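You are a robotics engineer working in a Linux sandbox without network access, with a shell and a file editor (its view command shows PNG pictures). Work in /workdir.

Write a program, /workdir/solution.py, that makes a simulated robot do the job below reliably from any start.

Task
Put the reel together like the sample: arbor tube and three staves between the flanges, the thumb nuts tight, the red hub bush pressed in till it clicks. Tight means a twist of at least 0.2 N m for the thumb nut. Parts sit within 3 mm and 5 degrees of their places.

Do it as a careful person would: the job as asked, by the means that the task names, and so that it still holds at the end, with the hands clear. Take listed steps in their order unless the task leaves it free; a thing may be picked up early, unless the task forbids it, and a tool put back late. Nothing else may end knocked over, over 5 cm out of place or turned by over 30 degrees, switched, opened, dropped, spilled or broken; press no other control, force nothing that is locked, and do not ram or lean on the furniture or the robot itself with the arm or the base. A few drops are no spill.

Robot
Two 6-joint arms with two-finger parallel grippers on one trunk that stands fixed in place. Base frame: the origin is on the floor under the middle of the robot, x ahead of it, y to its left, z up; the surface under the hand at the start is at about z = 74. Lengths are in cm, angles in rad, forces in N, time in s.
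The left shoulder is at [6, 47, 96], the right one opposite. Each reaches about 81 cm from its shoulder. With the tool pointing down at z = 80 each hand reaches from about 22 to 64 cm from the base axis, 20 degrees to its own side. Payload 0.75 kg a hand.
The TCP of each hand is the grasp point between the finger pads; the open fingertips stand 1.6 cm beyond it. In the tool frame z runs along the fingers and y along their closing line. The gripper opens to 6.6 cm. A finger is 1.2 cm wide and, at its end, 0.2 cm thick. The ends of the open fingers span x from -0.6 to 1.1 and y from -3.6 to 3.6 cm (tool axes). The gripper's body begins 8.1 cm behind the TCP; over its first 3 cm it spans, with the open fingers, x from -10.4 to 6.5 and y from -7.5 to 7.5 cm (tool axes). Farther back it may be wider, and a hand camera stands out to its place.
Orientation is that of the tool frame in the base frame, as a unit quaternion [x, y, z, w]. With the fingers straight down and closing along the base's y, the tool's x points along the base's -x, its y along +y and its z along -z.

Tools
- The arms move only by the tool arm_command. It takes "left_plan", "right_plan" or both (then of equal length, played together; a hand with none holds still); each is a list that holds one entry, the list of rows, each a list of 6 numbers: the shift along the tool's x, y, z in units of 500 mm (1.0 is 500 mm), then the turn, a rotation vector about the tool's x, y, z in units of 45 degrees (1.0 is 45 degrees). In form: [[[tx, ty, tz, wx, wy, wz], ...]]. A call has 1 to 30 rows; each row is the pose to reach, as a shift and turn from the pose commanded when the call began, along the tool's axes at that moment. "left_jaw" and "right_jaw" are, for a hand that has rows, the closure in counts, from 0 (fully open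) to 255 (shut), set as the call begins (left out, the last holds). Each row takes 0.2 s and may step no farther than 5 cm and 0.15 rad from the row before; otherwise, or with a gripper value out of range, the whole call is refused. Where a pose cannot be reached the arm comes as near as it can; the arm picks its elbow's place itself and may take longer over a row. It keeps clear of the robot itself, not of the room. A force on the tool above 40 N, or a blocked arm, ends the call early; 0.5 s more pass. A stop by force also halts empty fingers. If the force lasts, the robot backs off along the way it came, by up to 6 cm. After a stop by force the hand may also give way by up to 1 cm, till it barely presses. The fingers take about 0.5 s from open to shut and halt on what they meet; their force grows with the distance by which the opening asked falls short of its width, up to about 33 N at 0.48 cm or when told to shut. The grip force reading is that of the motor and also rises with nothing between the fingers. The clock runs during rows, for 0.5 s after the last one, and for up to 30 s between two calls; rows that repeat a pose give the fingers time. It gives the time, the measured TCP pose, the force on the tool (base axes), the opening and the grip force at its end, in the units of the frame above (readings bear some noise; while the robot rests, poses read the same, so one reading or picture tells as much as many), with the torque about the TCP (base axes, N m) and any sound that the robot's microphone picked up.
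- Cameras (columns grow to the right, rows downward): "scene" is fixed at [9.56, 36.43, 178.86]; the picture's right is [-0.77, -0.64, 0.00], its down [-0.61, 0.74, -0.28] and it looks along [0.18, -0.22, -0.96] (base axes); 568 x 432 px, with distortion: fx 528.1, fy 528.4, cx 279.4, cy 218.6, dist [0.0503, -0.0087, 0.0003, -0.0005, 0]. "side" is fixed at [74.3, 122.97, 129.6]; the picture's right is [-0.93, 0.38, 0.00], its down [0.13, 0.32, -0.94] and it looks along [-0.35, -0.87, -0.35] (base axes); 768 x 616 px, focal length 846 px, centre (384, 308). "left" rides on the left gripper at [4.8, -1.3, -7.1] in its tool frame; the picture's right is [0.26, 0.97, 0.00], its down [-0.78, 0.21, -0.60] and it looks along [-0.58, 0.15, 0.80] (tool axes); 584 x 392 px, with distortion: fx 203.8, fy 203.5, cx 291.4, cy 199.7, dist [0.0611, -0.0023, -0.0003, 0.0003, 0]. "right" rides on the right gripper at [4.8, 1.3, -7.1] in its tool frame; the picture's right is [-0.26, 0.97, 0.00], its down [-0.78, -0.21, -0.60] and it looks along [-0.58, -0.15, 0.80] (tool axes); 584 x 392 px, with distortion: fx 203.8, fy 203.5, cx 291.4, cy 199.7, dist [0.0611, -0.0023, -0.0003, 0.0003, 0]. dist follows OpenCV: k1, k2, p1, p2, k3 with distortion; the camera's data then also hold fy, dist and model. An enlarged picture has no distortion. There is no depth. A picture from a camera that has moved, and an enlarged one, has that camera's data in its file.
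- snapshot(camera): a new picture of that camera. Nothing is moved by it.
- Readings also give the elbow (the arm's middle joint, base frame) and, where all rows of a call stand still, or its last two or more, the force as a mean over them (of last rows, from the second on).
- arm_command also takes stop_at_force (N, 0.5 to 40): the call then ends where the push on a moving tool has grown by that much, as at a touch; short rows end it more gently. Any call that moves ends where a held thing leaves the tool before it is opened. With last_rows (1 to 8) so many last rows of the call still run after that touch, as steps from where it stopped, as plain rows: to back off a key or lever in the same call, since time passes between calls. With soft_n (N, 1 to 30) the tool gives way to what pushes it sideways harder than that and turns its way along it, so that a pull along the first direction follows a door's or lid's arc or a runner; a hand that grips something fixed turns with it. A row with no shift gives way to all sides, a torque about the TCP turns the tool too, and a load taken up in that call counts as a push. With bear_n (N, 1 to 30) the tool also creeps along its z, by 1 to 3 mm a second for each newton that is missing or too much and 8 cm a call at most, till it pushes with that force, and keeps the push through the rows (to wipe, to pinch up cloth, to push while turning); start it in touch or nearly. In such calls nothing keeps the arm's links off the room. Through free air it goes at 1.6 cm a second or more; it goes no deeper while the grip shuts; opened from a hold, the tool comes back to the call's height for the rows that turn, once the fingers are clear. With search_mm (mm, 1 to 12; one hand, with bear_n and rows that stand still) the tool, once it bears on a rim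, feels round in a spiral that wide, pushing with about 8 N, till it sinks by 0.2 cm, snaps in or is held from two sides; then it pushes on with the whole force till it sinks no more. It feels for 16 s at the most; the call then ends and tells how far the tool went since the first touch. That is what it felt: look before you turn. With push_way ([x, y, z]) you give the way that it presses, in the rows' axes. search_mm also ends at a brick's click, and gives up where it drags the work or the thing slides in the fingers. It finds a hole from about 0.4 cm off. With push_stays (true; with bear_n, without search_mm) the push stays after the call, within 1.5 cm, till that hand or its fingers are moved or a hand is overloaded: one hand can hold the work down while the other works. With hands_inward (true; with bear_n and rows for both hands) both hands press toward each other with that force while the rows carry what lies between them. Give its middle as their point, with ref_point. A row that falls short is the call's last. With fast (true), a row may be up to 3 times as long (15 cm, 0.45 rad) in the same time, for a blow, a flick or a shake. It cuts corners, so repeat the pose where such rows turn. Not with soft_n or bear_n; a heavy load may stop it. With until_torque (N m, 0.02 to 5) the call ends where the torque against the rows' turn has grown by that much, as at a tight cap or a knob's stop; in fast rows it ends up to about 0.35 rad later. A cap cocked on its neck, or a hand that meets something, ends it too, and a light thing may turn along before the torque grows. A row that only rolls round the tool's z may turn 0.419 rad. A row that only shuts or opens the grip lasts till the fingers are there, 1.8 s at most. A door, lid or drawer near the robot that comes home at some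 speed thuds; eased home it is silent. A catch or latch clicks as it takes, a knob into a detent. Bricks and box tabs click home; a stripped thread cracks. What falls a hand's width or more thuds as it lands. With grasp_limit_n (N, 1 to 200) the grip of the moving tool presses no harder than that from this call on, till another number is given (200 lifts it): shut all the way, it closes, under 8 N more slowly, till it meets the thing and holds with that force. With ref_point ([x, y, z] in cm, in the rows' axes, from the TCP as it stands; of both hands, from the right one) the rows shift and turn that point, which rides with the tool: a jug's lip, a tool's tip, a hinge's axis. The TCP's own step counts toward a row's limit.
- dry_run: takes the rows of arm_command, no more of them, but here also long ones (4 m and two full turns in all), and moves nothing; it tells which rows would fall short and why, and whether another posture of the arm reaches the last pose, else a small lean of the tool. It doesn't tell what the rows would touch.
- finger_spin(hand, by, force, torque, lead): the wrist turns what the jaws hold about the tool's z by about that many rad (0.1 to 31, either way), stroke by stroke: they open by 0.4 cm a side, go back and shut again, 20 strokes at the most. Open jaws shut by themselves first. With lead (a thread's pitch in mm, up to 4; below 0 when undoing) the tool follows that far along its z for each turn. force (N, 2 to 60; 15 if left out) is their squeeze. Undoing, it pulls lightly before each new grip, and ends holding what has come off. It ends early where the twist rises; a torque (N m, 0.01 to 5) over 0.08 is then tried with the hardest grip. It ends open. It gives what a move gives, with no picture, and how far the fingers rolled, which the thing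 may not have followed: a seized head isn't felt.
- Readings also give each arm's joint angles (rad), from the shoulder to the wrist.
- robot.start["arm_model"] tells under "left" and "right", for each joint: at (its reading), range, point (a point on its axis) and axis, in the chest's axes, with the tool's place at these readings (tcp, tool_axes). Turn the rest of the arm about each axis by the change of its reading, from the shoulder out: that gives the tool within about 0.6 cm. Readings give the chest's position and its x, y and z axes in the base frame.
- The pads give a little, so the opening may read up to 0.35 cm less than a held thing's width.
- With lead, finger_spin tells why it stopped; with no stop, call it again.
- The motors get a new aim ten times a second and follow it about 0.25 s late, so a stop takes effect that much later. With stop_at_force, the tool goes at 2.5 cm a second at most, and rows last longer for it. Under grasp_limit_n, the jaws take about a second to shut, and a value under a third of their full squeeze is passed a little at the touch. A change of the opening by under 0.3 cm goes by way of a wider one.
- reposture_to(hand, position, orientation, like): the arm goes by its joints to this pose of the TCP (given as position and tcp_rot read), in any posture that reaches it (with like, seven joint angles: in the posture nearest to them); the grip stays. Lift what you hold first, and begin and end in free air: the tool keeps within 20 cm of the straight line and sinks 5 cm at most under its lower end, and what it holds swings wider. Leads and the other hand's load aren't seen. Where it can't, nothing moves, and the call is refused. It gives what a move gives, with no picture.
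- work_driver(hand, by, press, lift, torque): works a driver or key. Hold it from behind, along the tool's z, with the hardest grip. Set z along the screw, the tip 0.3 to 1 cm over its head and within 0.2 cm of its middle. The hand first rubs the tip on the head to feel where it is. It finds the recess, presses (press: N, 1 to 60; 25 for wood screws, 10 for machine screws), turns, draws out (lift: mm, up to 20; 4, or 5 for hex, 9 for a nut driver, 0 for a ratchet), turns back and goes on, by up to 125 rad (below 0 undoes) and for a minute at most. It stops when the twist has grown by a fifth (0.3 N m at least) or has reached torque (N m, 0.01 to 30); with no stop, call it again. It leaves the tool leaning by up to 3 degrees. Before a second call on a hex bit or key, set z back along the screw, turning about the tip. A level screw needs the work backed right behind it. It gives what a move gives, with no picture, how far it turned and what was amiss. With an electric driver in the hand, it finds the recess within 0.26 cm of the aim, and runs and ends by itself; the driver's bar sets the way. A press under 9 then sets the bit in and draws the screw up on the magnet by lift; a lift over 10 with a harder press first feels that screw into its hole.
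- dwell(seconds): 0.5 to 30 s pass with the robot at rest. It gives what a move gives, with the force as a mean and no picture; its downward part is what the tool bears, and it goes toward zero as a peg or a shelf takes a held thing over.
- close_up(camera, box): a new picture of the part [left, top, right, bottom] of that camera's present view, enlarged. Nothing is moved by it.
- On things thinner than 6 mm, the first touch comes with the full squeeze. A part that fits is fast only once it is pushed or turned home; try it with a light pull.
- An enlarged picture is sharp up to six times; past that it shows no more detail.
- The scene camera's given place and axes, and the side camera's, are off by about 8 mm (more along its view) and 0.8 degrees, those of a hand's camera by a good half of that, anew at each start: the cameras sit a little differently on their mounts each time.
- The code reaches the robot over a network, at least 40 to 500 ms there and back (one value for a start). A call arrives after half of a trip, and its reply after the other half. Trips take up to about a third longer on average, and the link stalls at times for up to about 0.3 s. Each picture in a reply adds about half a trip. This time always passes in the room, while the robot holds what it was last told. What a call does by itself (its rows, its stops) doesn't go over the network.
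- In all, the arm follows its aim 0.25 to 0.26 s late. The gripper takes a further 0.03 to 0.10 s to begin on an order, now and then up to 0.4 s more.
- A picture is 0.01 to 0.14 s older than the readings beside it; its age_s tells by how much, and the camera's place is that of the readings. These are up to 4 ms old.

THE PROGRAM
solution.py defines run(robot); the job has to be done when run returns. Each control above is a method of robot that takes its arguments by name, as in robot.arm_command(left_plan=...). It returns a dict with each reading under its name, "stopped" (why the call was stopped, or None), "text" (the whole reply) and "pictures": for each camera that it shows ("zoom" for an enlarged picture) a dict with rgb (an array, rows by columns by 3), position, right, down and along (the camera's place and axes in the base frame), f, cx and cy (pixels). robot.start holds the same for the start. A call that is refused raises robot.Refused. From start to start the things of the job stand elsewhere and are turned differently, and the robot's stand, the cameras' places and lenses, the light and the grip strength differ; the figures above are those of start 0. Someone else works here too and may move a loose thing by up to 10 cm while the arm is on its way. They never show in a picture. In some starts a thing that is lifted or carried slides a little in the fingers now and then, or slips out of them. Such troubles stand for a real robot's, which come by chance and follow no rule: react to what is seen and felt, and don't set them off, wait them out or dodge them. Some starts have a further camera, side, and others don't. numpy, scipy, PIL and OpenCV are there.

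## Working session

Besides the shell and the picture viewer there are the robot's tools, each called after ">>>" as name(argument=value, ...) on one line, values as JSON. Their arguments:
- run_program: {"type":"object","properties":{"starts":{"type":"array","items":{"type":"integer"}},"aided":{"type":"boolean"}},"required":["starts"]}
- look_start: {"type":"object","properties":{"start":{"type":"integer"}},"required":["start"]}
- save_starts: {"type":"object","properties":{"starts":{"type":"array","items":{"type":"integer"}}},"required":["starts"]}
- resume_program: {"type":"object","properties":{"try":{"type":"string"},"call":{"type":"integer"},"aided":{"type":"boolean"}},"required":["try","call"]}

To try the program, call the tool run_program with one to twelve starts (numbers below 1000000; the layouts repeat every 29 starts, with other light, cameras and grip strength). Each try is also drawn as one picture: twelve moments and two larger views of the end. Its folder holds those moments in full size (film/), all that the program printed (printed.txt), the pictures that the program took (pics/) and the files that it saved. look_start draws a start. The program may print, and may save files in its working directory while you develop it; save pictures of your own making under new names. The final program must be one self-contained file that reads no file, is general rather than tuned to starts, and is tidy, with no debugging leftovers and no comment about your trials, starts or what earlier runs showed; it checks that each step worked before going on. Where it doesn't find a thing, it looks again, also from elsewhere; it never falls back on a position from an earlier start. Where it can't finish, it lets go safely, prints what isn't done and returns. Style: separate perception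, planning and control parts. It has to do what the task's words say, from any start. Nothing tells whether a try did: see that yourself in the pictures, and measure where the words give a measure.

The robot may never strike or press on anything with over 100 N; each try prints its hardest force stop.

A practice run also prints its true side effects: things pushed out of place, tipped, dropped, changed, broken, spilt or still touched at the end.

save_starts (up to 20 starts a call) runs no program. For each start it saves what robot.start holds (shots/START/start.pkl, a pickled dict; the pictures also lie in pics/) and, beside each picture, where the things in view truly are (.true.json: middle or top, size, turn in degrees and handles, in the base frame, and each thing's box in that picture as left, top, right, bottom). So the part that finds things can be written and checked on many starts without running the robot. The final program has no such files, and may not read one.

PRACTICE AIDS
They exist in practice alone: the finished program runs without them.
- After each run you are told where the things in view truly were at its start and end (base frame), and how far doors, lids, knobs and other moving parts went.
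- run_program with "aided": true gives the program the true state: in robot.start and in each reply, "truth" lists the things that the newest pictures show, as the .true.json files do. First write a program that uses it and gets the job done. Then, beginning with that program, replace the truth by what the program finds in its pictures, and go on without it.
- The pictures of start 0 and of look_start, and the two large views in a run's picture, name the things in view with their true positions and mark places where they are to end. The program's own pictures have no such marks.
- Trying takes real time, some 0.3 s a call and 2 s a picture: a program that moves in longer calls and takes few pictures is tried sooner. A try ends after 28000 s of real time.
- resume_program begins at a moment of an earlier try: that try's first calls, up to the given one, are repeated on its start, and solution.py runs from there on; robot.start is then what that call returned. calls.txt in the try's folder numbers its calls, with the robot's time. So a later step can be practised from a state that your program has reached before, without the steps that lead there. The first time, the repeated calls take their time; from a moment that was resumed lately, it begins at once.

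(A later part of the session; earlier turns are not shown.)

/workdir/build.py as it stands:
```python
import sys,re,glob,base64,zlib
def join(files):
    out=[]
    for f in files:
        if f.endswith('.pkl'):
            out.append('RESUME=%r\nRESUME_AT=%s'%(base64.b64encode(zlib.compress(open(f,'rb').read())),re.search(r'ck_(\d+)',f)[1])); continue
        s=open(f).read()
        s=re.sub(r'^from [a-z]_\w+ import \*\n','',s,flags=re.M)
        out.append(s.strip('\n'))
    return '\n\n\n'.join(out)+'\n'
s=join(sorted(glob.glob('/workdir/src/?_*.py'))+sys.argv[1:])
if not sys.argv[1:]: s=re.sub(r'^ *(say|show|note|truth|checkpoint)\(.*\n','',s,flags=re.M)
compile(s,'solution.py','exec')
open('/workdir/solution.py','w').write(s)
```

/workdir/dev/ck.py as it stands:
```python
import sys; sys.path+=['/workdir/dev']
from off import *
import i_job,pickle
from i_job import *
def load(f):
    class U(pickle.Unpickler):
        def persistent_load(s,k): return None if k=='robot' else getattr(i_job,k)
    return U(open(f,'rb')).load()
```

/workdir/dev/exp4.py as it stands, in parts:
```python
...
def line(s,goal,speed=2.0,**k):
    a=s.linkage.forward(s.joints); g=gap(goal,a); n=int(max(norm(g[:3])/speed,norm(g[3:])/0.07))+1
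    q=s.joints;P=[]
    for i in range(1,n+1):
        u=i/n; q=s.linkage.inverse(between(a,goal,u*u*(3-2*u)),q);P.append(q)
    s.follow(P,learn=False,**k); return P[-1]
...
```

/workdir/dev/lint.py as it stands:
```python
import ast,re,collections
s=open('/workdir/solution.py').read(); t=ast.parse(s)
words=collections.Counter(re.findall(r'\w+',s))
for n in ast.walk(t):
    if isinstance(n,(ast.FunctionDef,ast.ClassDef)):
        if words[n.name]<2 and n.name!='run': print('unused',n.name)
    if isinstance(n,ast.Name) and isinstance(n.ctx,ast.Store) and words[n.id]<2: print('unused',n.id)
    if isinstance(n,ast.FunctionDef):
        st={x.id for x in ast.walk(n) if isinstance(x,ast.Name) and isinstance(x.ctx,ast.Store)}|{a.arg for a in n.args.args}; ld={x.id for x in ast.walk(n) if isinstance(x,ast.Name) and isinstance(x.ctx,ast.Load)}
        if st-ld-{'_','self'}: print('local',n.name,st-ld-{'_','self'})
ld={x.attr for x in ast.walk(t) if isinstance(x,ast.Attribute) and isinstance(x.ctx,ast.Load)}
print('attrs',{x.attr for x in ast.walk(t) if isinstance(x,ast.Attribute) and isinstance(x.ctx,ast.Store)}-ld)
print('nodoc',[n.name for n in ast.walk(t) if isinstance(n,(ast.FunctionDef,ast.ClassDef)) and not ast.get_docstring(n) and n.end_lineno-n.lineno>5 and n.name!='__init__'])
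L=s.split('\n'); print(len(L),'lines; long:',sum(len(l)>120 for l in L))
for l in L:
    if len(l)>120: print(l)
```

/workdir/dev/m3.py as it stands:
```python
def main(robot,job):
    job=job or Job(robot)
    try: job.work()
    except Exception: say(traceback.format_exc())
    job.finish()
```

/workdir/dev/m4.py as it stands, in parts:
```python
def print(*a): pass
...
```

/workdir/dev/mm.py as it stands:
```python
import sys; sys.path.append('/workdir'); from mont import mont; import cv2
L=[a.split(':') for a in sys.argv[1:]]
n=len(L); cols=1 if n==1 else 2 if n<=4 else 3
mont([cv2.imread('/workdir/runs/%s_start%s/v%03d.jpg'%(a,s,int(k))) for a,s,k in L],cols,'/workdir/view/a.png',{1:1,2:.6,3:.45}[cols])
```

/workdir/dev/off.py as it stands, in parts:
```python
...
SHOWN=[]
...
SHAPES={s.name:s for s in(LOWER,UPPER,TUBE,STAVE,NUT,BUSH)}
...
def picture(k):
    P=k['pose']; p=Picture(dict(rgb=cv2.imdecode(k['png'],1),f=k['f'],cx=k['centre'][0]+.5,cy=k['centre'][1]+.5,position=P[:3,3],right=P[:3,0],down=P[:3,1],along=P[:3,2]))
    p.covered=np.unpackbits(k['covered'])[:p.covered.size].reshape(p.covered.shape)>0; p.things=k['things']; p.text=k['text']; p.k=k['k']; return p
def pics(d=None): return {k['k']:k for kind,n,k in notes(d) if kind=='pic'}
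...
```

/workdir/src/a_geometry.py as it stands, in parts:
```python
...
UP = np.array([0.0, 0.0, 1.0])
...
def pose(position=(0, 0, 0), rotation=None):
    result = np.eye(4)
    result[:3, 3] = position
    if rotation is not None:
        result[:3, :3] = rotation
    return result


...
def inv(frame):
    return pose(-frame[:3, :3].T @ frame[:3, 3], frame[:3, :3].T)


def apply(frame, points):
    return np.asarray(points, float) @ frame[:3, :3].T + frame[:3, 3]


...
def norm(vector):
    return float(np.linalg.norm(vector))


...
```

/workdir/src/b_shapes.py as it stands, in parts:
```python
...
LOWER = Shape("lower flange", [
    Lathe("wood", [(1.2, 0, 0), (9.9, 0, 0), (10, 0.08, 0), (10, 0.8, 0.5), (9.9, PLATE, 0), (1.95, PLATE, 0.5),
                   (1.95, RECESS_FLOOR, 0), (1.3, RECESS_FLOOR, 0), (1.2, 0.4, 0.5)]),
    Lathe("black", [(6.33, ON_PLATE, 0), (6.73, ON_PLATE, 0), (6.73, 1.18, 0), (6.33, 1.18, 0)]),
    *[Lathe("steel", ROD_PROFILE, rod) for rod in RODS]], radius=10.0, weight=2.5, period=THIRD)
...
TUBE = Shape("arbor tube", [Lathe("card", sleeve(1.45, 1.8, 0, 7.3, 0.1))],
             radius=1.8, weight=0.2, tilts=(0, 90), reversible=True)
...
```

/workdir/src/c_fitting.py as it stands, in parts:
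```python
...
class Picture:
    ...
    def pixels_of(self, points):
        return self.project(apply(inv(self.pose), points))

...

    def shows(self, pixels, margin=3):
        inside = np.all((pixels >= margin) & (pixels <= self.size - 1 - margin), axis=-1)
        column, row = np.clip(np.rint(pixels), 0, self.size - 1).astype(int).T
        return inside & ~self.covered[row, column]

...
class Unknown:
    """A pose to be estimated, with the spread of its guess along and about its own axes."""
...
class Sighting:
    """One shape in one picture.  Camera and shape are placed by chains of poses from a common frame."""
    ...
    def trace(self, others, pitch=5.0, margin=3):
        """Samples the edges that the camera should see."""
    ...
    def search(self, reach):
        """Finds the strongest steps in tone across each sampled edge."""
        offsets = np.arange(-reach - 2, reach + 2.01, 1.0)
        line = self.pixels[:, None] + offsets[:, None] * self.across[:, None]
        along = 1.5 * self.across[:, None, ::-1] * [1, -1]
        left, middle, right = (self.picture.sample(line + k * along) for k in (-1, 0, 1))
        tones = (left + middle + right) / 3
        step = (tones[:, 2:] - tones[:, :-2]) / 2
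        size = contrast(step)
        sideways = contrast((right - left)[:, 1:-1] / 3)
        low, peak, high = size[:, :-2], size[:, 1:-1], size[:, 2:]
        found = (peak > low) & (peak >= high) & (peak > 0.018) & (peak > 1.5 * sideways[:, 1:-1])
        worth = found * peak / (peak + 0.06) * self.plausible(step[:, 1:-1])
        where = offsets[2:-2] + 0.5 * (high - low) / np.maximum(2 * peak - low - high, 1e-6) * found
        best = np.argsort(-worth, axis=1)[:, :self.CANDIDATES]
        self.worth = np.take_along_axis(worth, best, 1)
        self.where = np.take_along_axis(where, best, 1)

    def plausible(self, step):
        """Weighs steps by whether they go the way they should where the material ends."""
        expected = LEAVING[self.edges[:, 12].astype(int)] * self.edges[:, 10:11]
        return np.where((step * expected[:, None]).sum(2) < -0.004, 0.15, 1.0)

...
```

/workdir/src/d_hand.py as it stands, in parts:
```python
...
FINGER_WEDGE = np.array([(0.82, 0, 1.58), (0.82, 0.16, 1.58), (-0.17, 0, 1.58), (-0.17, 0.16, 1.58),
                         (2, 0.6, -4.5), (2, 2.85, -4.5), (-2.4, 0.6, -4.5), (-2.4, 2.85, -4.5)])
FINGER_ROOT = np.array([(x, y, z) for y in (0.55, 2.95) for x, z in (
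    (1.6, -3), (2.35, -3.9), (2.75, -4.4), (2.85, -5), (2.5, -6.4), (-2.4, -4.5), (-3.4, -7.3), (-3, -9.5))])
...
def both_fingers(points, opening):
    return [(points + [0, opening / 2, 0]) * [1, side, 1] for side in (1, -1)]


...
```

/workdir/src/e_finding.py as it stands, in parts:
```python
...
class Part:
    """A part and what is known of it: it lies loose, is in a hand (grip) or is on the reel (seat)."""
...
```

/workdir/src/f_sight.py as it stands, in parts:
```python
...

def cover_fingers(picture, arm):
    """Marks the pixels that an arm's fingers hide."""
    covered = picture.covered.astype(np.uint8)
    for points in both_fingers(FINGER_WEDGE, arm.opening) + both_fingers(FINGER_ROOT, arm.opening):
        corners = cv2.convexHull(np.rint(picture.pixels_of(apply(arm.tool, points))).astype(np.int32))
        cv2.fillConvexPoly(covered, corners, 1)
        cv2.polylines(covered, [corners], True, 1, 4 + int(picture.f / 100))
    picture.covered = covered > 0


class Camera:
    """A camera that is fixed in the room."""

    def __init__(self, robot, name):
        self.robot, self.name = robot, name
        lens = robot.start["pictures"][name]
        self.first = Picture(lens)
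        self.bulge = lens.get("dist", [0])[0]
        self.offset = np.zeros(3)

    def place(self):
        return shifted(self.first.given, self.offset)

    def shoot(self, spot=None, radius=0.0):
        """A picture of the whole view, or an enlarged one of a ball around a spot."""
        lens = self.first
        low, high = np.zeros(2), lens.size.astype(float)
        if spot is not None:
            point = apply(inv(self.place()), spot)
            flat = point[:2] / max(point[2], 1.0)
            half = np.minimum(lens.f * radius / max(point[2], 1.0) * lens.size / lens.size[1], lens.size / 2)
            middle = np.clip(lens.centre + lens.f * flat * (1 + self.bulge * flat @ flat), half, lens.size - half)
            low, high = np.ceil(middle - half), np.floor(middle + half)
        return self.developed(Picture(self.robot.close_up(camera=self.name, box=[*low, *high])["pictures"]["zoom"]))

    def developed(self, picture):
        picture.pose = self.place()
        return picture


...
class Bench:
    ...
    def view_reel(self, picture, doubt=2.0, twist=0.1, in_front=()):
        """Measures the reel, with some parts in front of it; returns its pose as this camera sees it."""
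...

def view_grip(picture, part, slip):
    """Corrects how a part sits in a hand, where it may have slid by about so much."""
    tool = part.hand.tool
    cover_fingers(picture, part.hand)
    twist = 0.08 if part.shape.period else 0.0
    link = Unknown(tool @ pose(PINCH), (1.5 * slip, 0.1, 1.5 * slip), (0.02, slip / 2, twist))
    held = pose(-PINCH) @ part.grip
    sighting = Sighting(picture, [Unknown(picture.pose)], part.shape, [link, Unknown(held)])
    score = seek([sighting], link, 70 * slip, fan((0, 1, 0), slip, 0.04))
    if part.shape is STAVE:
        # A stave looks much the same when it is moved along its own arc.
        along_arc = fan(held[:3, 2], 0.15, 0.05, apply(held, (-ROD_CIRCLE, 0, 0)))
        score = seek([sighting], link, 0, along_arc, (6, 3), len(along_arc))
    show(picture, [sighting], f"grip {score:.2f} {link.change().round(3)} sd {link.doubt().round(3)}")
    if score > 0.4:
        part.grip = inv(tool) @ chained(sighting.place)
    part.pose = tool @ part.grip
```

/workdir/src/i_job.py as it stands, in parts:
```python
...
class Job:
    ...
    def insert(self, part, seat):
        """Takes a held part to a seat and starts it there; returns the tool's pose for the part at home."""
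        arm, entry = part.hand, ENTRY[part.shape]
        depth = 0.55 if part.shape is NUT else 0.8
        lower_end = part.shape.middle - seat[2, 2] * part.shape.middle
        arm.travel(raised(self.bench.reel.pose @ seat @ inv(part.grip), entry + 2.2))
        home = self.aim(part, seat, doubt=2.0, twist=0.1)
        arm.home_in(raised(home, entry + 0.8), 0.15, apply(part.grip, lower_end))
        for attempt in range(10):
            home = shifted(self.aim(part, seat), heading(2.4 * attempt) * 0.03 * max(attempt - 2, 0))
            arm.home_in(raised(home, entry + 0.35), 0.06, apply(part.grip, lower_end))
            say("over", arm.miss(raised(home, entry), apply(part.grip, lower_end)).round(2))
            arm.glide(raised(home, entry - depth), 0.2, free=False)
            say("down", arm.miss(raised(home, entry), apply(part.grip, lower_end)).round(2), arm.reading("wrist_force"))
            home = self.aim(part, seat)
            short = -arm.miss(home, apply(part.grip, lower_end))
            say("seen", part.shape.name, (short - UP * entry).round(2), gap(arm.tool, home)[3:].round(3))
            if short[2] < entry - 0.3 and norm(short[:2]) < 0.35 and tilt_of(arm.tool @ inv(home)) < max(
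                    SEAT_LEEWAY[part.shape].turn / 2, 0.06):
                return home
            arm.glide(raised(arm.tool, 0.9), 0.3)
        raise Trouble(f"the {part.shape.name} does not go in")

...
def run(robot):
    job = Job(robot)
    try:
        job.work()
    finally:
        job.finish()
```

View /workdir/view/a.png

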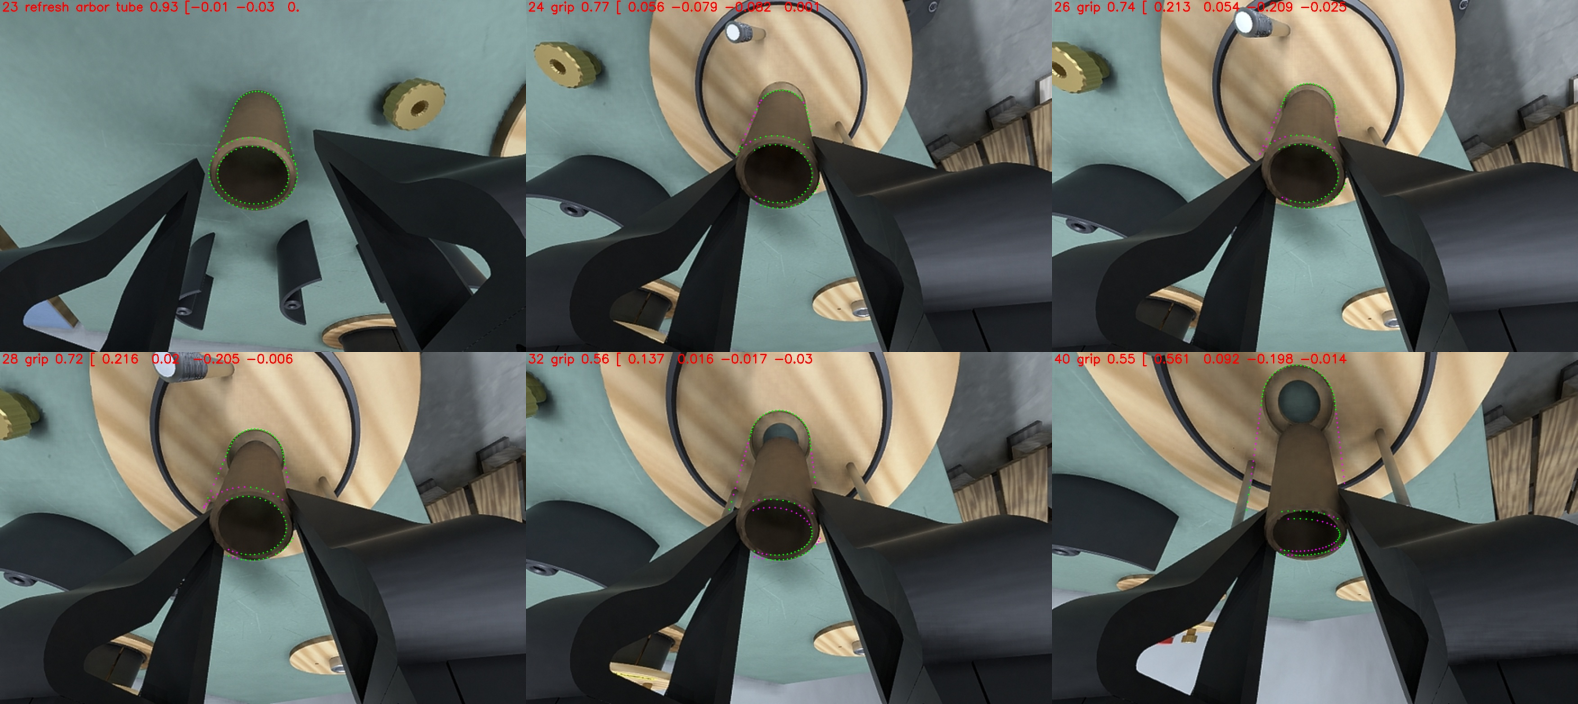

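```bash
cd /workdir && for r in runs/03[23]_*; do echo -n "${r##*_} "; for n in "arbor tube" stave "upper flange" "thumb nut" "bush"; do echo -n "$(grep -c "seen.*$n" $r/log.txt) "; done; grep -h TWISTS $r/log.txt | sed 's/.*TWISTS//; s/\].*/]/' | tr -d '\n' | cut -c1-130; echo; done; cat src/b_shapes.py | sed -n 1,400p | grep -n "TUBE\|LOWER =" -A3 | head -40; grep -n "def bystanders" -A8 src/*.py; grep -n "^ENTRY\|^SEAT_LEEWAY" -A3 src/*.py
```

```text
start116 2 3 1 9 1  [0.27, 0.12, 0.21, 0.29, 0.39, 0.29, 0.31, 0.29, 0.32] [0.24, 0.3, 0.46, 0.53] [0.17, 0.2, 0.36, 0.45]

start117 2 3 0 0 0 
start118 2 3 1 6 7  [0.18, 0.26, 0.35, 0.49] [0.31, 0.43, 0.56] [0.13, 0.25, 0.33, 0.45]

start119 1 3 1 5 3  [0.21, 0.3, 0.34, 0.28, 0.26, 0.16, 0.14, 0.36, 0.49] [0.18, 0.25, 0.34, 0.49] [0.32, 0.41, 0.38]

start120 1 3 0 0 0 
start121 1 3 2 4 2  [0.12, 0.32, 0.38, 0.42] [0.31, 0.38, 0.46] [0.26, 0.19, 0.33, 0.42, 0.47]

start122 1 15 0 0 0 
start124 1 3 1 6 2  [0.13, 0.23, 0.2, 0.29, 0.37, 0.49] [0.27, 0.36, 0.22, 0.16, 0.32, 0.36, 0.44] [0.11, 0.13, 0.21, 0.33, 0.35, 0.36, 0.11, 0.17, 0

start125 1 3 0 0 0 
start128 1 3 2 6 1  [0.32, 0.17, 0.27, 0.4, 0.46] [0.24, 0.3, 0.43, 0.4] [0.27, 0.3, 0.43, 0.5]

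start129 1 3 1 3 1  [0.28, 0.37, 0.46] [0.2, 0.33, 0.35, 0.38, 0.4] [0.14, 0.24, 0.33, 0.37, 0.46]

start132 1 3 1 9 2  [0.26, 0.4, 0.45] [0.23, 0.35, 0.39, 0.51] [0.22, 0.33, 0.46]

start133 1 3 1 7 1  [0.22, 0.3, 0.42, 0.43] [0.08, 0.23, 0.15, 0.37, 0.51] [0.27, 0.27, 0.47, 0.53]

start135 1 3 1 3 1  [0.2, 0.3, 0.35, 0.44] [0.26, 0.38, 0.43] [0.28, 0.31, 0.44, 0.54]

start139 1 3 1 5 2  [0.25, 0.36, 0.5] [0.17, 0.27, 0.4, 0.51] [0.34, 0.53]

start140 1 3 1 7 1  [0.25, 0.17, 0.29, 0.37, 0.4, 0.5] [0.32, 0.37, 0.25, 0.17, 0.16, 0.44, 0.41] [0.21, 0.22, 0.14, 0.29, 0.39, 0.47]

start141 2 6 1 6 1  [0.17, 0.29, 0.35, 0.47] [0.25, 0.33, 0.22, 0.17, 0.37, 0.47] [0.2, 0.34, 0.4, 0.45]

start142 1 4 1 3 1  [0.28, 0.41, 0.5] [0.19, 0.24, 0.19, 0.15, 0.33, 0.38, 0.27, 0.39, 0.31] [0.08, 0.26, 0.31, 0.41, 0.32, 0.26, 0.52]

start143 1 3 1 8 1  [0.13, 0.23, 0.35, 0.31, 0.43, 0.5] [0.25, 0.32, 0.33, 0.21, 0.14, 0.06, 0.27, 0.27, 0.46] [0.16, 0.24, 0.32, 0.24, 0.42, 0.4]

start144 1 4 2 13 1  [0.21, 0.32, 0.31, 0.33, 0.47] [0.3, 0.38, 0.51] [0.24, 0.29, 0.4, 0.38]

start146 21 3 1 12 1  [0.23, 0.27, 0.36, 0.28, 0.17, 0.31, 0.45, 0.16, 0.31] [0.26, 0.26, 0.33, 0.44, 0.49] [0.25, 0.29, 0.39, 0.43]

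start149 0 0 0 0 0 
start151 2 3 1 3 1  [0.22, 0.26, 0.34, 0.5] [0.22, 0.32, 0.4, 0.43] [0.19, 0.23, 0.25, 0.34, 0.37, 0.47]

start154 1 3 2 3 1  [0.18, 0.22, 0.31, 0.36, 0.34, 0.16, 0.22, 0.36, 0.42] [0.24, 0.31, 0.44, 0.38] [0.22, 0.28, 0.4, 0.33, 0.26, 0.17, 0.17, 0.48, 0

186:LOWER = Shape("lower flange", [
187-    Lathe("wood", [(1.2, 0, 0), (9.9, 0, 0), (10, 0.08, 0), (10, 0.8, 0.5), (9.9, PLATE, 0), (1.95, PLATE, 0.5),
188-                   (1.95, RECESS_FLOOR, 0), (1.3, RECESS_FLOOR, 0), (1.2, 0.4, 0.5)]),
189-    Lathe("black", [(6.33, ON_PLATE, 0), (6.73, ON_PLATE, 0), (6.73, 1.18, 0), (6.33, 1.18, 0)]),
--
196:TUBE = Shape("arbor tube", [Lathe("card", sleeve(1.45, 1.8, 0, 7.3, 0.1))],
197-             radius=1.8, weight=0.2, tilts=(0, 90), reversible=True)
198-STAVE = Shape("stave", [
199-    Lathe("black", [(5.8, 0.01, 0), (6.2, 0.01, 0), (6.2, 5.99, 0.7), (5.8, 5.99, 0.7)], (-ROD_CIRCLE, 0),
--
213:SEATS = {TUBE: [upright(0, 0, RECESS_FLOOR)],
214-         STAVE: [upright(rod[0], rod[1], PLATE, bearing(rod)) for rod in RODS],
215-         UPPER: [upright(0, 0, STACK_TOP - PLATE)],
216-         NUT: [upright(rod[0], rod[1], STACK_TOP) for rod in RODS],
--
219:ENTRY = {TUBE: PLATE - RECESS_FLOOR, STAVE: ROD_TOP - PLATE, UPPER: ROD_TOP - STACK_TOP + PLATE,
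220-         NUT: ROD_TOP - STACK_TOP, BUSH: 1.4}
221-# How far off its seat a part may be and count as fitted; nuts and the bush stand proud till they are fastened.
222-Leeway = namedtuple("Leeway", "aside above turn")
223:SEAT_LEEWAY = {TUBE: Leeway(0.3, 0.25, 0.08), STAVE: Leeway(0.2, 0.22, 0.042), UPPER: Leeway(0.25, 0.2, 0.025),
224-               NUT: Leeway(0.6, 1.7, 0.25), BUSH: Leeway(0.3, 1.0, 0.1)}
src/e_finding.py:80:def bystanders(picture, parts):
src/e_finding.py-81-    """Sightings that only serve to hide what lies behind them."""
src/e_finding.py-82-    return [Sighting(picture, [Unknown(picture.pose)], part.shape, [Unknown(part.pose)], used=False) for part in parts]
src/e_finding.py-83-
src/e_finding.py-84-
src/e_finding.py-85-def resting_sighting(picture, shape, place, rise=0.3):
src/e_finding.py-86-    """A sighting of a part that may slide and turn; unless it stands on the table, it may lie askew too."""
src/e_finding.py-87-    foot = pose(apply(place, shape.middle))
src/e_finding.py-88-    turns = shape.period or abs(place[2, 2]) < 0.99
src/b_shapes.py:219:ENTRY = {TUBE: PLATE - RECESS_FLOOR, STAVE: ROD_TOP - PLATE, UPPER: ROD_TOP - STACK_TOP + PLATE,
src/b_shapes.py-220-         NUT: ROD_TOP - STACK_TOP, BUSH: 1.4}
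src/b_shapes.py-221-# How far off its seat a part may be and count as fitted; nuts and the bush stand proud till they are fastened.
src/b_shapes.py-222-Leeway = namedtuple("Leeway", "aside above turn")
src/b_shapes.py:223:SEAT_LEEWAY = {TUBE: Leeway(0.3, 0.25, 0.08), STAVE: Leeway(0.2, 0.22, 0.042), UPPER: Leeway(0.25, 0.2, 0.025),
src/b_shapes.py-224-               NUT: Leeway(0.6, 1.7, 0.25), BUSH: Leeway(0.3, 1.0, 0.1)}
```

```bash
cd /workdir && cp -r src src_bak4 && cat > /tmp/e.py <<'E'
import sys; sys.path.insert(0,'/workdir'); from sub import *
sub('src/c_fitting.py','''        worth = found * peak / (peak + 0.06) * self.plausible(step[:, 1:-1])
''','''        found &= self.picture.shows(line[:, 2:-2].reshape(-1, 2), 0).reshape(found.shape)
        worth = found * peak / (peak + 0.06) * self.plausible(step[:, 1:-1])
''')
sub('src/f_sight.py','''class Camera:
''','''def cover_edges(sighting):
    """Marks the pixels along the edges of a shape, so that they are not taken for another's."""
    sighting.trace([sighting], pitch=1.5)
    covered = sighting.picture.covered.astype(np.uint8)
    for column, row in np.rint(sighting.pixels):
        cv2.circle(covered, (int(column), int(row)), 2, 1, -1)
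    sighting.picture.covered = covered > 0


class Camera:
''')
E
python /tmp/e.py; cat > dev/grip.py <<'E'
import sys; sys.path+=['/workdir/dev','/workdir/src','/workdir']
from ck import *
import f_sight,types
from multiprocessing import Pool
cv2.setNumThreads(1)
NAME=sys.argv[1]
f_sight.cover_fingers=lambda*a:None
def one(run):
    cks=sorted(glob.glob(run+'/ck_*.pkl'),key=lambda f:int(f.split('_')[-1][:-4]))
    job=load(cks[1]); mount=job.cameras[job.right].mount
    P=pics(run.split('/')[-1]); ks=[k for k in P if P[k]['text'].startswith('grip') and P[k]['things'][0][0]==NAME and k+1 in P and P[k+1]['text'].startswith('reel')][:5]
    if not ks: return ''
    out=run[-8:]+'\n'
    for mode in (0,1):
        part=None; row=[]
        for k in ks:
            p=picture(P[k]); tool=p.pose@inv(mount)
            if part is None:
                part=Part(SHAPES[NAME],p.things[0][2]); part.grip=g0=inv(tool)@p.things[0][2]
            part.hand=types.SimpleNamespace(tool=tool)
            if mode:
                cover_edges(Sighting(p,[Unknown(p.pose)],LOWER,[Unknown(P[k+1]['things'][0][1])]))
                view_grip(p,part,0.3); sc=SHOWN[-1][2][5:9]
            else: part.grip=inv(tool)@p.things[0][1]; sc=p.text[5:9]
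            low=UP*7.3*(g0[2,2]>0)
            row.append('%s %s'%(sc,' '.join('%5.2f'%x for x in apply(part.grip,low)-apply(g0,low))))
        out+='  '+' | '.join(row)+'\n'
    return out
if __name__=='__main__':
    with Pool(2) as p: print(''.join(p.map(one,sorted(glob.glob('/workdir/runs/033_*')))))
E
OMP_NUM_THREADS=1 python dev/grip.py "arbor tube"
```

```text
start133
  0.85  0.00 -0.04  0.04 | 0.85  0.21  0.06 -0.04 | 0.86 -0.14  0.03  0.10
  0.83 -0.03 -0.05  0.06 | 0.73 -0.12 -0.06  0.08 | 0.78  0.08 -0.04  0.03
start135
  0.86 -0.01 -0.03  0.10 | 0.86 -0.02  0.01  0.09 | 0.85  0.09  0.07  0.05
  0.83 -0.02 -0.02  0.10 | 0.81 -0.02  0.00  0.10 | 0.78 -0.17 -0.11  0.15
start139
  0.83  0.02 -0.09 -0.01 | 0.77  0.26  0.13 -0.12 | 0.82  0.19  0.27 -0.12
  0.77 -0.06 -0.07  0.04 | 0.60 -0.13 -0.03  0.03 | 0.77 -0.09 -0.02  0.04
start140
  0.90  0.02 -0.03  0.07 | 0.86  0.01 -0.01  0.06 | 0.81  0.28  0.03 -0.05
  0.86  0.01 -0.03  0.08 | 0.86  0.01 -0.01  0.06 | 0.67 -0.03  0.01  0.09
start141
  0.87 -0.06 -0.00  0.03 | 0.83  0.26  0.06 -0.11 | 0.90  0.02  0.01  0.00 | 0.86 -0.00  0.01  0.01 | 0.89  0.12  0.08 -0.02
  0.84 -0.07 -0.01  0.04 | 0.82 -0.08  0.01  0.03 | 0.89 -0.02  0.01  0.01 | 0.84 -0.00  0.01  0.01 | 0.84 -0.04 -0.01  0.05
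start142
  0.85 -0.06 -0.06  0.09 | 0.89 -0.08 -0.05  0.10 | 0.79  0.02  0.04  0.05
  0.80 -0.10 -0.06  0.10 | 0.83 -0.09 -0.04  0.10 | 0.82 -0.24 -0.07  0.14
start143
  0.86  0.05 -0.05  0.03 | 0.85  0.05 -0.06  0.02 | 0.83  0.17  0.06 -0.03
  0.87  0.03 -0.06  0.04 | 0.82  0.05 -0.06  0.02 | 0.85 -0.18 -0.12  0.10
start144
  0.88  0.01 -0.02  0.04 | 0.89  0.02 -0.01  0.03 | 0.84  0.15  0.08 -0.02
  0.88  0.01 -0.03  0.04 | 0.85  0.01 -0.02  0.03 | 0.86 -0.22 -0.10  0.12
start146
  0.77  0.06 -0.09 -0.08 | 0.74  0.47  0.10 -0.30 | 0.72  0.89  0.16 -0.53 | 0.63  1.08  0.20 -0.64 | 0.56  1.94  0.36 -0.90
  0.80 -0.09 -0.05 -0.01 | 0.65  0.08 -0.09 -0.16 | 0.68 -0.13 -0.09 -0.08 | 0.72  0.02 -0.04 -0.08 | 0.70  0.37 -0.03 -0.10
start151
  0.89 -0.13 -0.07  0.05 | 0.87  0.11  0.13 -0.05 | 0.85 -0.13 -0.04  0.04 | 0.89 -0.14 -0.06  0.05 | 0.86 -0.09  0.03  0.02
  0.84 -0.15 -0.07  0.06 | 0.85 -0.15 -0.06  0.05 | 0.81 -0.25 -0.05  0.08 | 0.83 -0.15 -0.07  0.06 | 0.87 -0.23 -0.10  0.08
start154
  0.89 -0.08 -0.06  0.03 | 0.84  0.23  0.01 -0.11 | 0.79  0.35  0.09 -0.11
  0.87 -0.10 -0.06  0.04 | 0.83 -0.07 -0.05  0.02 | 0.80  0.08 -0.03  0.02
```

```bash
cd /workdir && sed -i "s/for x in apply(part.grip,low)-apply(g0,low))))/for x in (apply(part.grip,low)-apply(g0,low) if len(sys.argv)<3 else apply(inv(P[k+1]['things'][0][1])@tool@part.grip,low)))))/" dev/grip.py && OMP_NUM_THREADS=1 python dev/grip.py "arbor tube" rel | cut -c1-8,27-140
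```

```text
start133
  0.85   0.85 -0.10  0.38  1.90 | 0.86  0.14 -0.32  0.28
  0.83   0.73 -0.04  0.03  1.78 | 0.78 -0.02 -0.16  0.34
start135
  0.86 - 0.86 -0.03  0.09  1.72 | 0.85 -0.08  0.11  0.37
  0.83 - 0.81 -0.02  0.09  1.71 | 0.78  0.23  0.01  0.27
start139
  0.83   0.77 -0.35 -0.08  1.82 | 0.82 -0.12  0.07  0.42
  0.77   0.60  0.06 -0.01  1.67 | 0.77  0.27 -0.04  0.27
start140
  0.90 - 0.86  0.04 -0.08  1.75 | 0.81 -0.12  0.11  0.47
  0.86 - 0.86  0.04 -0.08  1.75 | 0.67  0.08 -0.12  0.33
start141
  0.87 - 0.83 -0.36 -0.18  1.82 | 0.90  0.33  0.34  0.82 | 0.86  0.42  0.45  1.63 | 0.89 -0.15  0.03  0.39
  0.84 - 0.82 -0.08  0.02  1.69 | 0.89  0.36  0.36  0.81 | 0.84  0.42  0.45  1.63 | 0.84  0.02  0.09  0.32
start142
  0.85   0.89  0.12 -0.01  1.70 | 0.79 -0.09  0.16  0.31
  0.80   0.83  0.12  0.00  1.70 | 0.82  0.17  0.27  0.22
start143
  0.86 - 0.85  0.09  0.09  1.72 | 0.83 -0.13 -0.03  0.42
  0.87 - 0.82  0.09  0.09  1.72 | 0.85  0.25  0.10  0.29
start144
  0.88   0.89  0.18  0.00  1.81 | 0.84  0.04  0.12  0.42
  0.88   0.85  0.17 -0.00  1.81 | 0.86  0.07 -0.30  0.28
start146
  0.77   0.74 -0.06  0.40  1.91 | 0.72 -0.03  0.30  1.20 | 0.63 -0.05  0.46  2.17 | 0.56 -0.07  0.40  1.44
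  0.80   0.65 -0.03 -0.03  1.77 | 0.68  0.27 -0.73  0.81 | 0.72  0.27 -0.60  1.66 | 0.70  0.40 -1.23  0.85
start151
  0.89 - 0.87 -0.34 -0.16  1.77 | 0.85  0.44  0.05  0.77 | 0.89  0.48  0.12  1.69 | 0.86 -0.13  0.03  0.36
  0.84 - 0.85 -0.02 -0.11  1.67 | 0.81  0.53  0.13  0.74 | 0.83  0.49  0.12  1.69 | 0.87  0.06  0.04  0.30
start154
  0.89   0.84 -0.19  0.36  1.96 | 0.79 -0.06  0.14  0.48
  0.87   0.83 -0.02  0.10  1.83 | 0.80  0.05 -0.14  0.35
```

```bash
cd /workdir && for s in 144 146 143; do echo $s; ./L runs/033_start$s | awk '/seat upper/{f=1} f' | grep -E "grip|over|down|seen thumb|width" | sed 's/\] \[.*/]/' | awk '/seen thumb/{print buf $0; buf=""; next} /width/{print; buf=""; next} {sub(/^\[[0-9]+\] /,""); if($0~/grip/){split($0,a," "); buf=buf a[1] ":" a[3] " "} else buf=buf $0 " "}' | sed 's/seen thumb nut//' | cut -c1-170 | head -17; done
```

```text
144
[248] width 2.46 2.55 25.2
v80:0.77 v82:0.80 over [ 0.01 -0.03 -0.41] down [-0.19 -0.4 0.02] v84:0.76 [258]  [ 0.04 0.31 -0.02]
v86:0.74 over [-0.01 -0. -0.32] down [-0.18 -0.12 -0.02] v88:0.77 [266]  [0.2 0.1 0.01]
v90:0.79 over [ 0.03 0.11 -0.36] down [-0.15 -0.16 0.11] v92:0.77 [276]  [ 0. 0.05 -0.1 ]
v94:0.78 over [ 0.03 0.01 -0.31] down [-0. -0.05 0.62] v96:0.79 [283]  [-0.16 0.01 -0.53]
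v98:0.80 over [ 0.03 0.03 -0.32] down [0.1 0.1 0.74] v100:0.79 [291]  [-0.09 -0.01 -0.71]
[369] width 2.52 2.55 25.4
v114:0.83 v116:0.81 over [-0.06 -0. -0.33] down [-0.21 -0.07 0.27] v118:0.71 [381]  [ 0.03 -0.04 -0.3 ]
v120:0.74 over [ 0.02 0.02 -0.24] down [-0.18 -0.23 0.11] v122:0.77 [388]  [ 0.02 0.12 -0.1 ]
v124:0.75 over [ 0.03 -0. -0.35] down [-0.13 -0.15 0.2 ] v126:0.76 [398]  [ 0.05 0.06 -0.17]
v128:0.75 over [-0.04 0.02 -0.41] down [-0.07 -0.04 0.22] v130:0.73 [404]  [ 0.05 -0.01 -0.19]
v132:0.78 over [ 0.09 0.02 -0.26] down [0.04 0.1 0.8 ] v134:0.79 [414]  [-0.01 -0.04 -0.81]
[492] width 2.46 2.55 25.3
v148:0.76 v150:0.78 over [ 0.02 0.01 -0.37] down [0.05 0.02 0.51] v152:0.78 [503]  [-0.13 -0.15 -0.46]
v154:0.76 over [-0.02 -0.03 -0.33] down [-0.08 -0.11 -0.03] v156:0.80 [513]  [ 0.06 0.09 -0.03]
v158:0.80 over [ 0.02 0.03 -0.24] down [0.05 0.01 0.68] v160:0.83 [518]  [-0.07 -0.08 -0.66]
[665] width 4.09 4.3 25.1
146
[524] width 2.5 2.55 33.0
v168:0.83 v170:0.78 over [-0.02 0. -0.29] down [-0.08 -0.16 -0.04] v172:0.79 [536]  [0.05 0.22 0.06]
v174:0.80 over [-0.03 0.04 -0.33] down [-0.09 -0.15 -0.02] v176:0.78 [541]  [0.06 0.21 0.06]
v178:0.79 over [-0.03 0.03 -0.36] down [-0.15 -0.13 -0.07] v180:0.78 [546]  [0.11 0.21 0.07]
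v182:0.79 over [-0.04 0.01 -0.31] down [-0.18 -0.2 -0.02] v184:0.78 [554]  [0.19 0.29 0.06]
v186:0.81 over [ 0.01 0.02 -0.34] down [-0.19 -0.28 -0.03] v188:0.76 [562]  [0.07 0.27 0.05]
v190:0.78 over [ 0.03 0.01 -0.44] down [-0.12 -0.28 0.06] v192:0.80 [568]  [ 0.12 0.11 -0.07]
v194:0.80 over [ 0.04 0.03 -0.39] down [-0.04 -0.19 0.03] v196:0.80 [578]  [ 0.03 0.36 -0.01]
v198:0.79 over [ 0.03 -0.02 -0.38] down [-0.05 0.07 0.65] v200:0.81 [586]  [ 0.05 -0.07 -0.6 ]
[664] width 2.49 2.55 32.9
v214:0.83 v216:0.80 over [-0.01 -0.04 -0.3 ] down [-0.13 -0.15 0.08] v218:0.67 [674]  [ 0.04 0.11 -0.06]
v220:0.74 over [-0.04 -0.02 -0.37] down [-0.18 -0.12 0. ] v222:0.74 [681]  [ 0.06 0.07 -0.01]
v224:0.76 over [-0.01 -0.05 -0.45] down [-0.02 0.05 0.79] v226:0.81 [688]  [-0.05 -0. -0.74]
[766] width 2.45 2.55 33.1
v240:0.85 v242:0.82 over [ 0.01 -0.02 -0.37] down [-0.06 0.05 0.63] v244:0.79 [776]  [ 0.01 0.01 -0.59]
[923] width 4.12 4.3 33.2
143
[254] width 2.49 2.55 24.9
v82:0.84 v84:0.85 over [ 0.01 -0.02 -0.31] down [ 0.01 -0.01 0.48] v86:0.77 [265]  [-0.03 -0.01 -0.5 ]
[348] width 2.46 2.55 24.5
v100:0.78 v102:0.76 over [-0.02 -0. -0.26] down [-0.19 -0.24 0.01] v104:0.79 [359]  [0.13 0.14 0.01]
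v106:0.77 over [-0.05 -0.02 -0.28] down [-0.09 -0.14 0.04] v108:0.81 [364]  [ 0.05 0.07 -0.06]
v110:0.81 over [-0.03 -0.03 -0.3 ] down [0.08 0.09 0.63] v112:0.82 [369]  [-0.04 -0.05 -0.62]
[449] width 2.44 2.55 25.0
v126:0.82 v128:0.80 over [-0.01 0. -0.29] down [-0.21 -0.23 -0.02] v130:0.80 [459]  [0.17 0.09 0.04]
v132:0.75 over [ 0.01 0.03 -0.27] down [-0.01 -0.03 0.56] v134:0.79 [466]  [-0.05 -0.08 -0.55]
v136:0.82 over [ 0.05 -0. -0.37] down [-0.07 -0.07 0.5 ] v138:0.79 [474]  [-0.1 -0.05 -0.47]
v140:0.78 over [-0.02 -0.04 -0.36] down [ 0.01 -0.02 0.69] v142:0.83 [479]  [-0.17 -0.03 -0.62]
[626] width 4.18 4.3 25.3
```

```bash
cd /workdir && grep -n "covered" src/*.py | cut -c1-150; cat > /tmp/e.py <<'E'
import sys; sys.path.insert(0,'/workdir'); from sub import *
cut('src/f_sight.py','def cover_fingers','class Camera:','''def cover_fingers(picture, arm):
    """Marks the pixels that an arm's fingers hide."""
    mask = np.zeros(picture.covered.shape, np.uint8)
    for points in both_fingers(FINGER_WEDGE, arm.opening) + both_fingers(FINGER_ROOT, arm.opening):
        corners = cv2.convexHull(np.rint(picture.pixels_of(apply(arm.tool, points))).astype(np.int32))
        cv2.fillConvexPoly(mask, corners, 1)
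        cv2.polylines(mask, [corners], True, 1, 4 + int(picture.f / 100))
    picture.cover(mask)


def cover_edges(picture, shape, place):
    """Marks the pixels along the edges of a shape, so that they are not taken for another's."""
    sighting = Sighting(picture, [Unknown(picture.pose)], shape, [Unknown(place)])
    sighting.trace([sighting], pitch=1.5)
    mask = np.zeros(picture.covered.shape, np.uint8)
    for column, row in np.rint(sighting.pixels):
        cv2.circle(mask, (int(column), int(row)), 2, 1, -1)
    picture.cover(mask)


''')
sub('src/c_fitting.py','''    def shows(self, pixels''','''    def cover(self, mask):
        self.covered, self._edge_maps = self.covered | (mask > 0), None

    def shows(self, pixels''')
sub('src/i_job.py','''        view_grip(picture, part, slip)
        return self.bench.view_reel(picture, doubt, twist, [part]) @ seat @ inv(part.grip)
''','''        part.pose = part.hand.tool @ part.grip
        reel = self.bench.view_reel(picture, doubt, twist, [part])
        if part.shape is TUBE:
            # The rim of the socket looks much like the tube's lower end.
            cover_edges(picture, LOWER, reel)
        view_grip(picture, part, slip)
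        return reel @ seat @ inv(part.grip)
''')
sub('src/i_job.py','norm(short[:2]) < 0.35 and','norm(short[:2]) < 0.4 and')
E
python /tmp/e.py; sed -i "s/cover_edges(Sighting(p,\[Unknown(p.pose)\],LOWER,\[Unknown(P\[k+1\]\['things'\]\[0\]\[1\])\]))/cover_edges(p,LOWER,P[k+1]['things'][0][1])/" dev/grip.py; for s in 135:175:205 141:395:440 151:425:460; do IFS=: read a b c <<< $s; echo == $a; ./L runs/033_start$a | awk -F'[][]' -v b=$b -v c=$c '$2>b && $2<c' | grep -E "refresh|rival|TROUBLE|TRUE|STOCK" | cut -c1-420; done
```

```text
src/c_fitting.py:18:        self.covered = np.zeros(self.rgb.shape[:2], bool)
src/c_fitting.py:41:        return inside & ~self.covered[row, column]
src/c_fitting.py:54:                size = np.maximum(steps[k] - 1.5 * steps[k - 6] - 0.012, 0) * ~self.covered
src/e_finding.py:36:            greenish = ~picture.covered
src/e_finding.py:46:        self.masks = {name: mask & ~picture.covered for name, mask in masks.items()}
src/f_sight.py:9:    covered = picture.covered.astype(np.uint8)
src/f_sight.py:12:        cv2.fillConvexPoly(covered, corners, 1)
src/f_sight.py:13:        cv2.polylines(covered, [corners], True, 1, 4 + int(picture.f / 100))
src/f_sight.py:14:    picture.covered = covered > 0
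src/f_sight.py:20:    covered = sighting.picture.covered.astype(np.uint8)
src/f_sight.py:22:        cv2.circle(covered, (int(column), int(row)), 2, 1, -1)
src/f_sight.py:23:    sighting.picture.covered = covered > 0
src/f_sight.py:76:        picture.covered[:] = False
== 135
[189] v52 refresh stave 0.15 [-1.14 1.65 0.03 -0. -0. 0.13]
[189] rival 0.20147902147862373
[189] TROUBLE the stave is not where it was
[204] STOCK [('ange', 41.0, -10.1, 74.4, 0.0), ('ange', 59.0, 37.4, 74.4, 0.0), ('bush', 42.1, 26.0, 75.2, 0.0), ('tave', 48.6, -39.9, 77.0, 0.0), ('tave', 61.5, -21.5, 7
== 141
[415] v126 refresh thumb nut 0.00 [0. 0. 0. 0. 0. 0.]
[415] rival 0.0
[415] TROUBLE the thumb nut is not where it was
[427] STOCK [('ange', 33.4, -5.0, 74.0, 0.0), (' nut', 38.4, -4.9, 82.6, 0.0), ('bush', 27.3, 28.2, 75.2, 0.0), (' nut', 31.8, -20.4, 75.2, 0.0), (' nut', 51.1, -30.1, 75
[429] v131 refresh thumb nut 0.77 [-0.02 -0.4 0.27 0. -0. 0. ]
[429] rival 0.7766899766899766
[432] v132 refresh thumb nut 0.86 [ 0.01 -0.02 0.02 0. -0. 0. ]
== 151
[438] v116 refresh thumb nut 0.00 [0. 0. 0. 0. 0. 0.]
[438] rival 0.0
[438] TROUBLE the thumb nut is not where it was
[450] STOCK [('ange', 39.2, -11.0, 74.7, 0.0), (' nut', 44.2, -11.3, 83.3, 0.0), (' nut', 37.0, -6.5, 83.2, 0.01), ('bush', 30.8, 12.0, 75.2, 0.0), (' nut', 35.5, -35.2, 
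[453] v123 refresh thumb nut 0.80 [-0.13 0.26 0.14 0. -0.01 -0. ]
[456] v124 refresh thumb nut 0.84 [-0.04 -0.02 0.01 0. -0.02 -0. ]
```

```bash
cd /workdir && for a in 135 141 151; do grep STOCK runs/033_start$a/log.txt | sed "s/, 0.0)//g; s/[(),']//g" | cut -c1-260; done; python dev/mm.py 033:135:52 033:141:126 033:151:116
```

```text
[59] STOCK [ange 51.2 6.7 74.4 ange 59.0 37.4 74.4 bush 42.1 26.0 75.2 tube 36.1 -9.8 77.6 tave 47.4 -29.6 77.0 tave 61.5 -21.5 77.0 tave 58.4 -9.2 77.0  nut 38.5 -24.9 75.2  nut 45.3 -15.4 75.2  nut 39.2 -32.2 75.2]
[204] STOCK [ange 41.0 -10.1 74.4 ange 59.0 37.4 74.4 bush 42.1 26.0 75.2 tave 48.6 -39.9 77.0 tave 61.5 -21.5 77.0  nut 38.6 -24.9 75.2  nut 39.2 -32.2 75.2  nut 41.5 -39.9 75.2]
[59] STOCK [ange 41.4 12.7 74.4 ange 55.6 39.3 74.4 bush 27.3 28.2 75.2 tube 33.6 -7.4 77.6 tave 49.7 -22.2 77.0 tave 61.5 -16.5 77.0 tave 58.0 -4.0 77.0  nut 38.0 -23.5 75.2  nut 37.3 -2.1 75.2  nut 36.9 -13.0 75.2]
[427] STOCK [ange 33.4 -5.0 74.0  nut 38.4 -4.9 82.6 bush 27.3 28.2 75.2  nut 31.8 -20.4 75.2  nut 51.1 -30.1 75.2]
[60] STOCK [ange 51.0 -1.5 74.4 ange 47.4 27.9 74.4 bush 30.8 12.0 75.2 tube 40.2 -23.1 77.6 tave 62.8 -19.7 77.0 tave 58.0 -33.5 77.0 tave 55.0 -26.0 77.0  nut 42.2 -33.2 75.2  nut 32.1 -36.0 75.2  nut 33.2 -30.8 75.2]
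[450] STOCK [ange 39.2 -11.0 74.7  nut 44.2 -11.3 83.3  nut 37.0 -6.5 83.2 0.01 bush 30.8 12.0 75.2  nut 35.5 -35.2 75.2 1.19]
```

View /workdir/view/a.png

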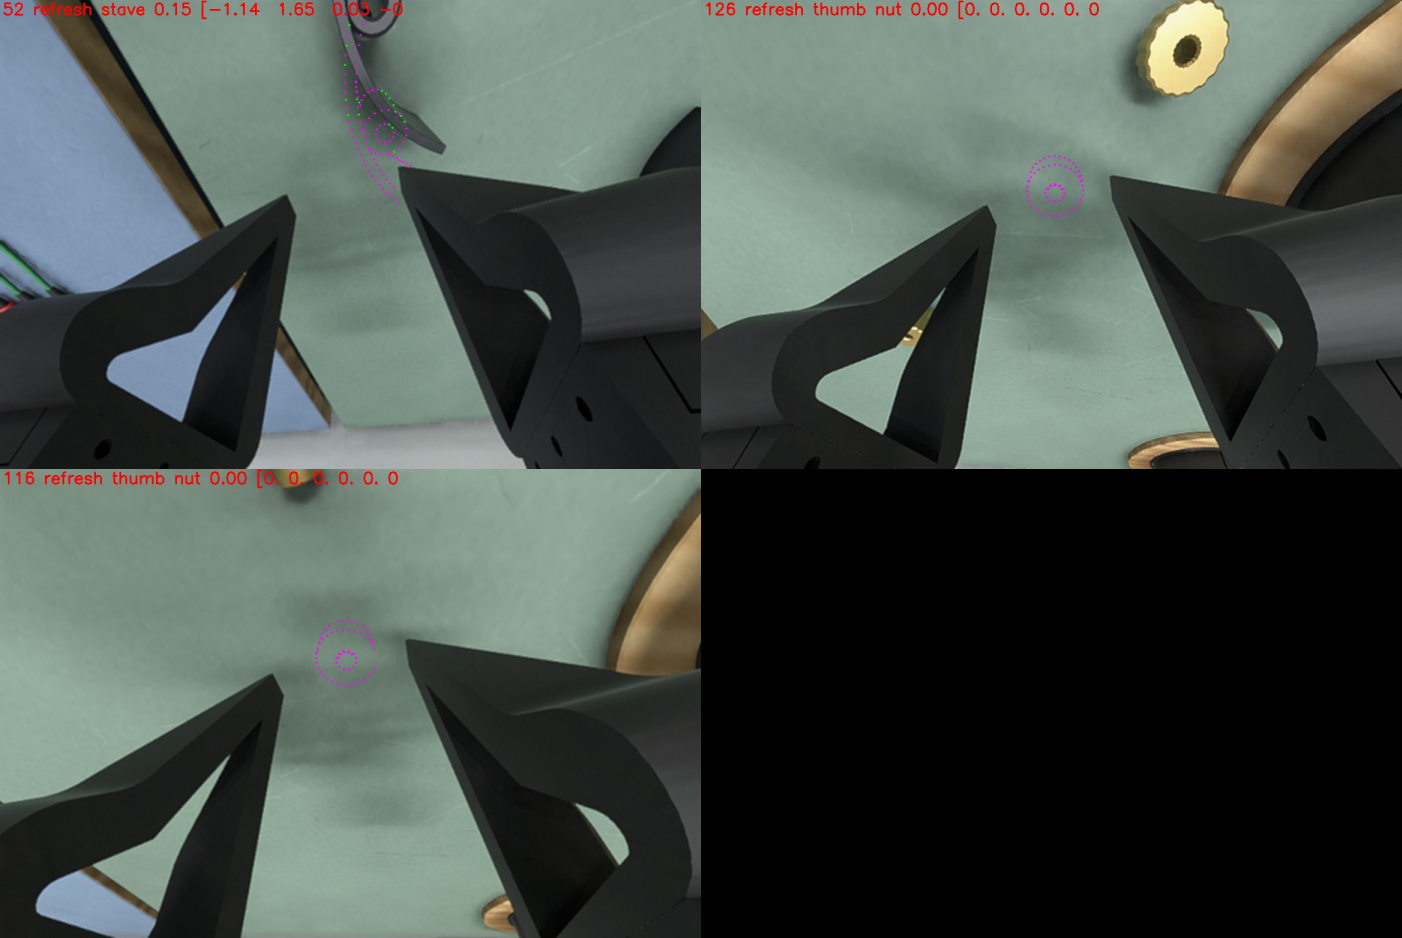

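```bash
cd /workdir && python build.py && python dev/lint.py; OMP_NUM_THREADS=1 python dev/grip.py "arbor tube" rel | cut -c1-8,27-140 | grep -A2 146; python build.py dev/devkit.py dev/m3.py; df -h /workdir | tail -1
```

```text
local hides {'eye'}
local hides {'eye'}
attrs set()
nodoc ['edges']
2181 lines; long: 0
start146
  0.77   0.74 -0.06  0.40  1.91 | 0.72 -0.03  0.30  1.20 | 0.63 -0.05  0.46  2.17 | 0.56 -0.07  0.40  1.44
  0.80   0.65 -0.03 -0.03  1.77 | 0.68  0.27 -0.73  0.81 | 0.72  0.27 -0.60  1.66 | 0.70  0.40 -1.23  0.85
/dev/vda        252G  9.8G   72G  13% /
```

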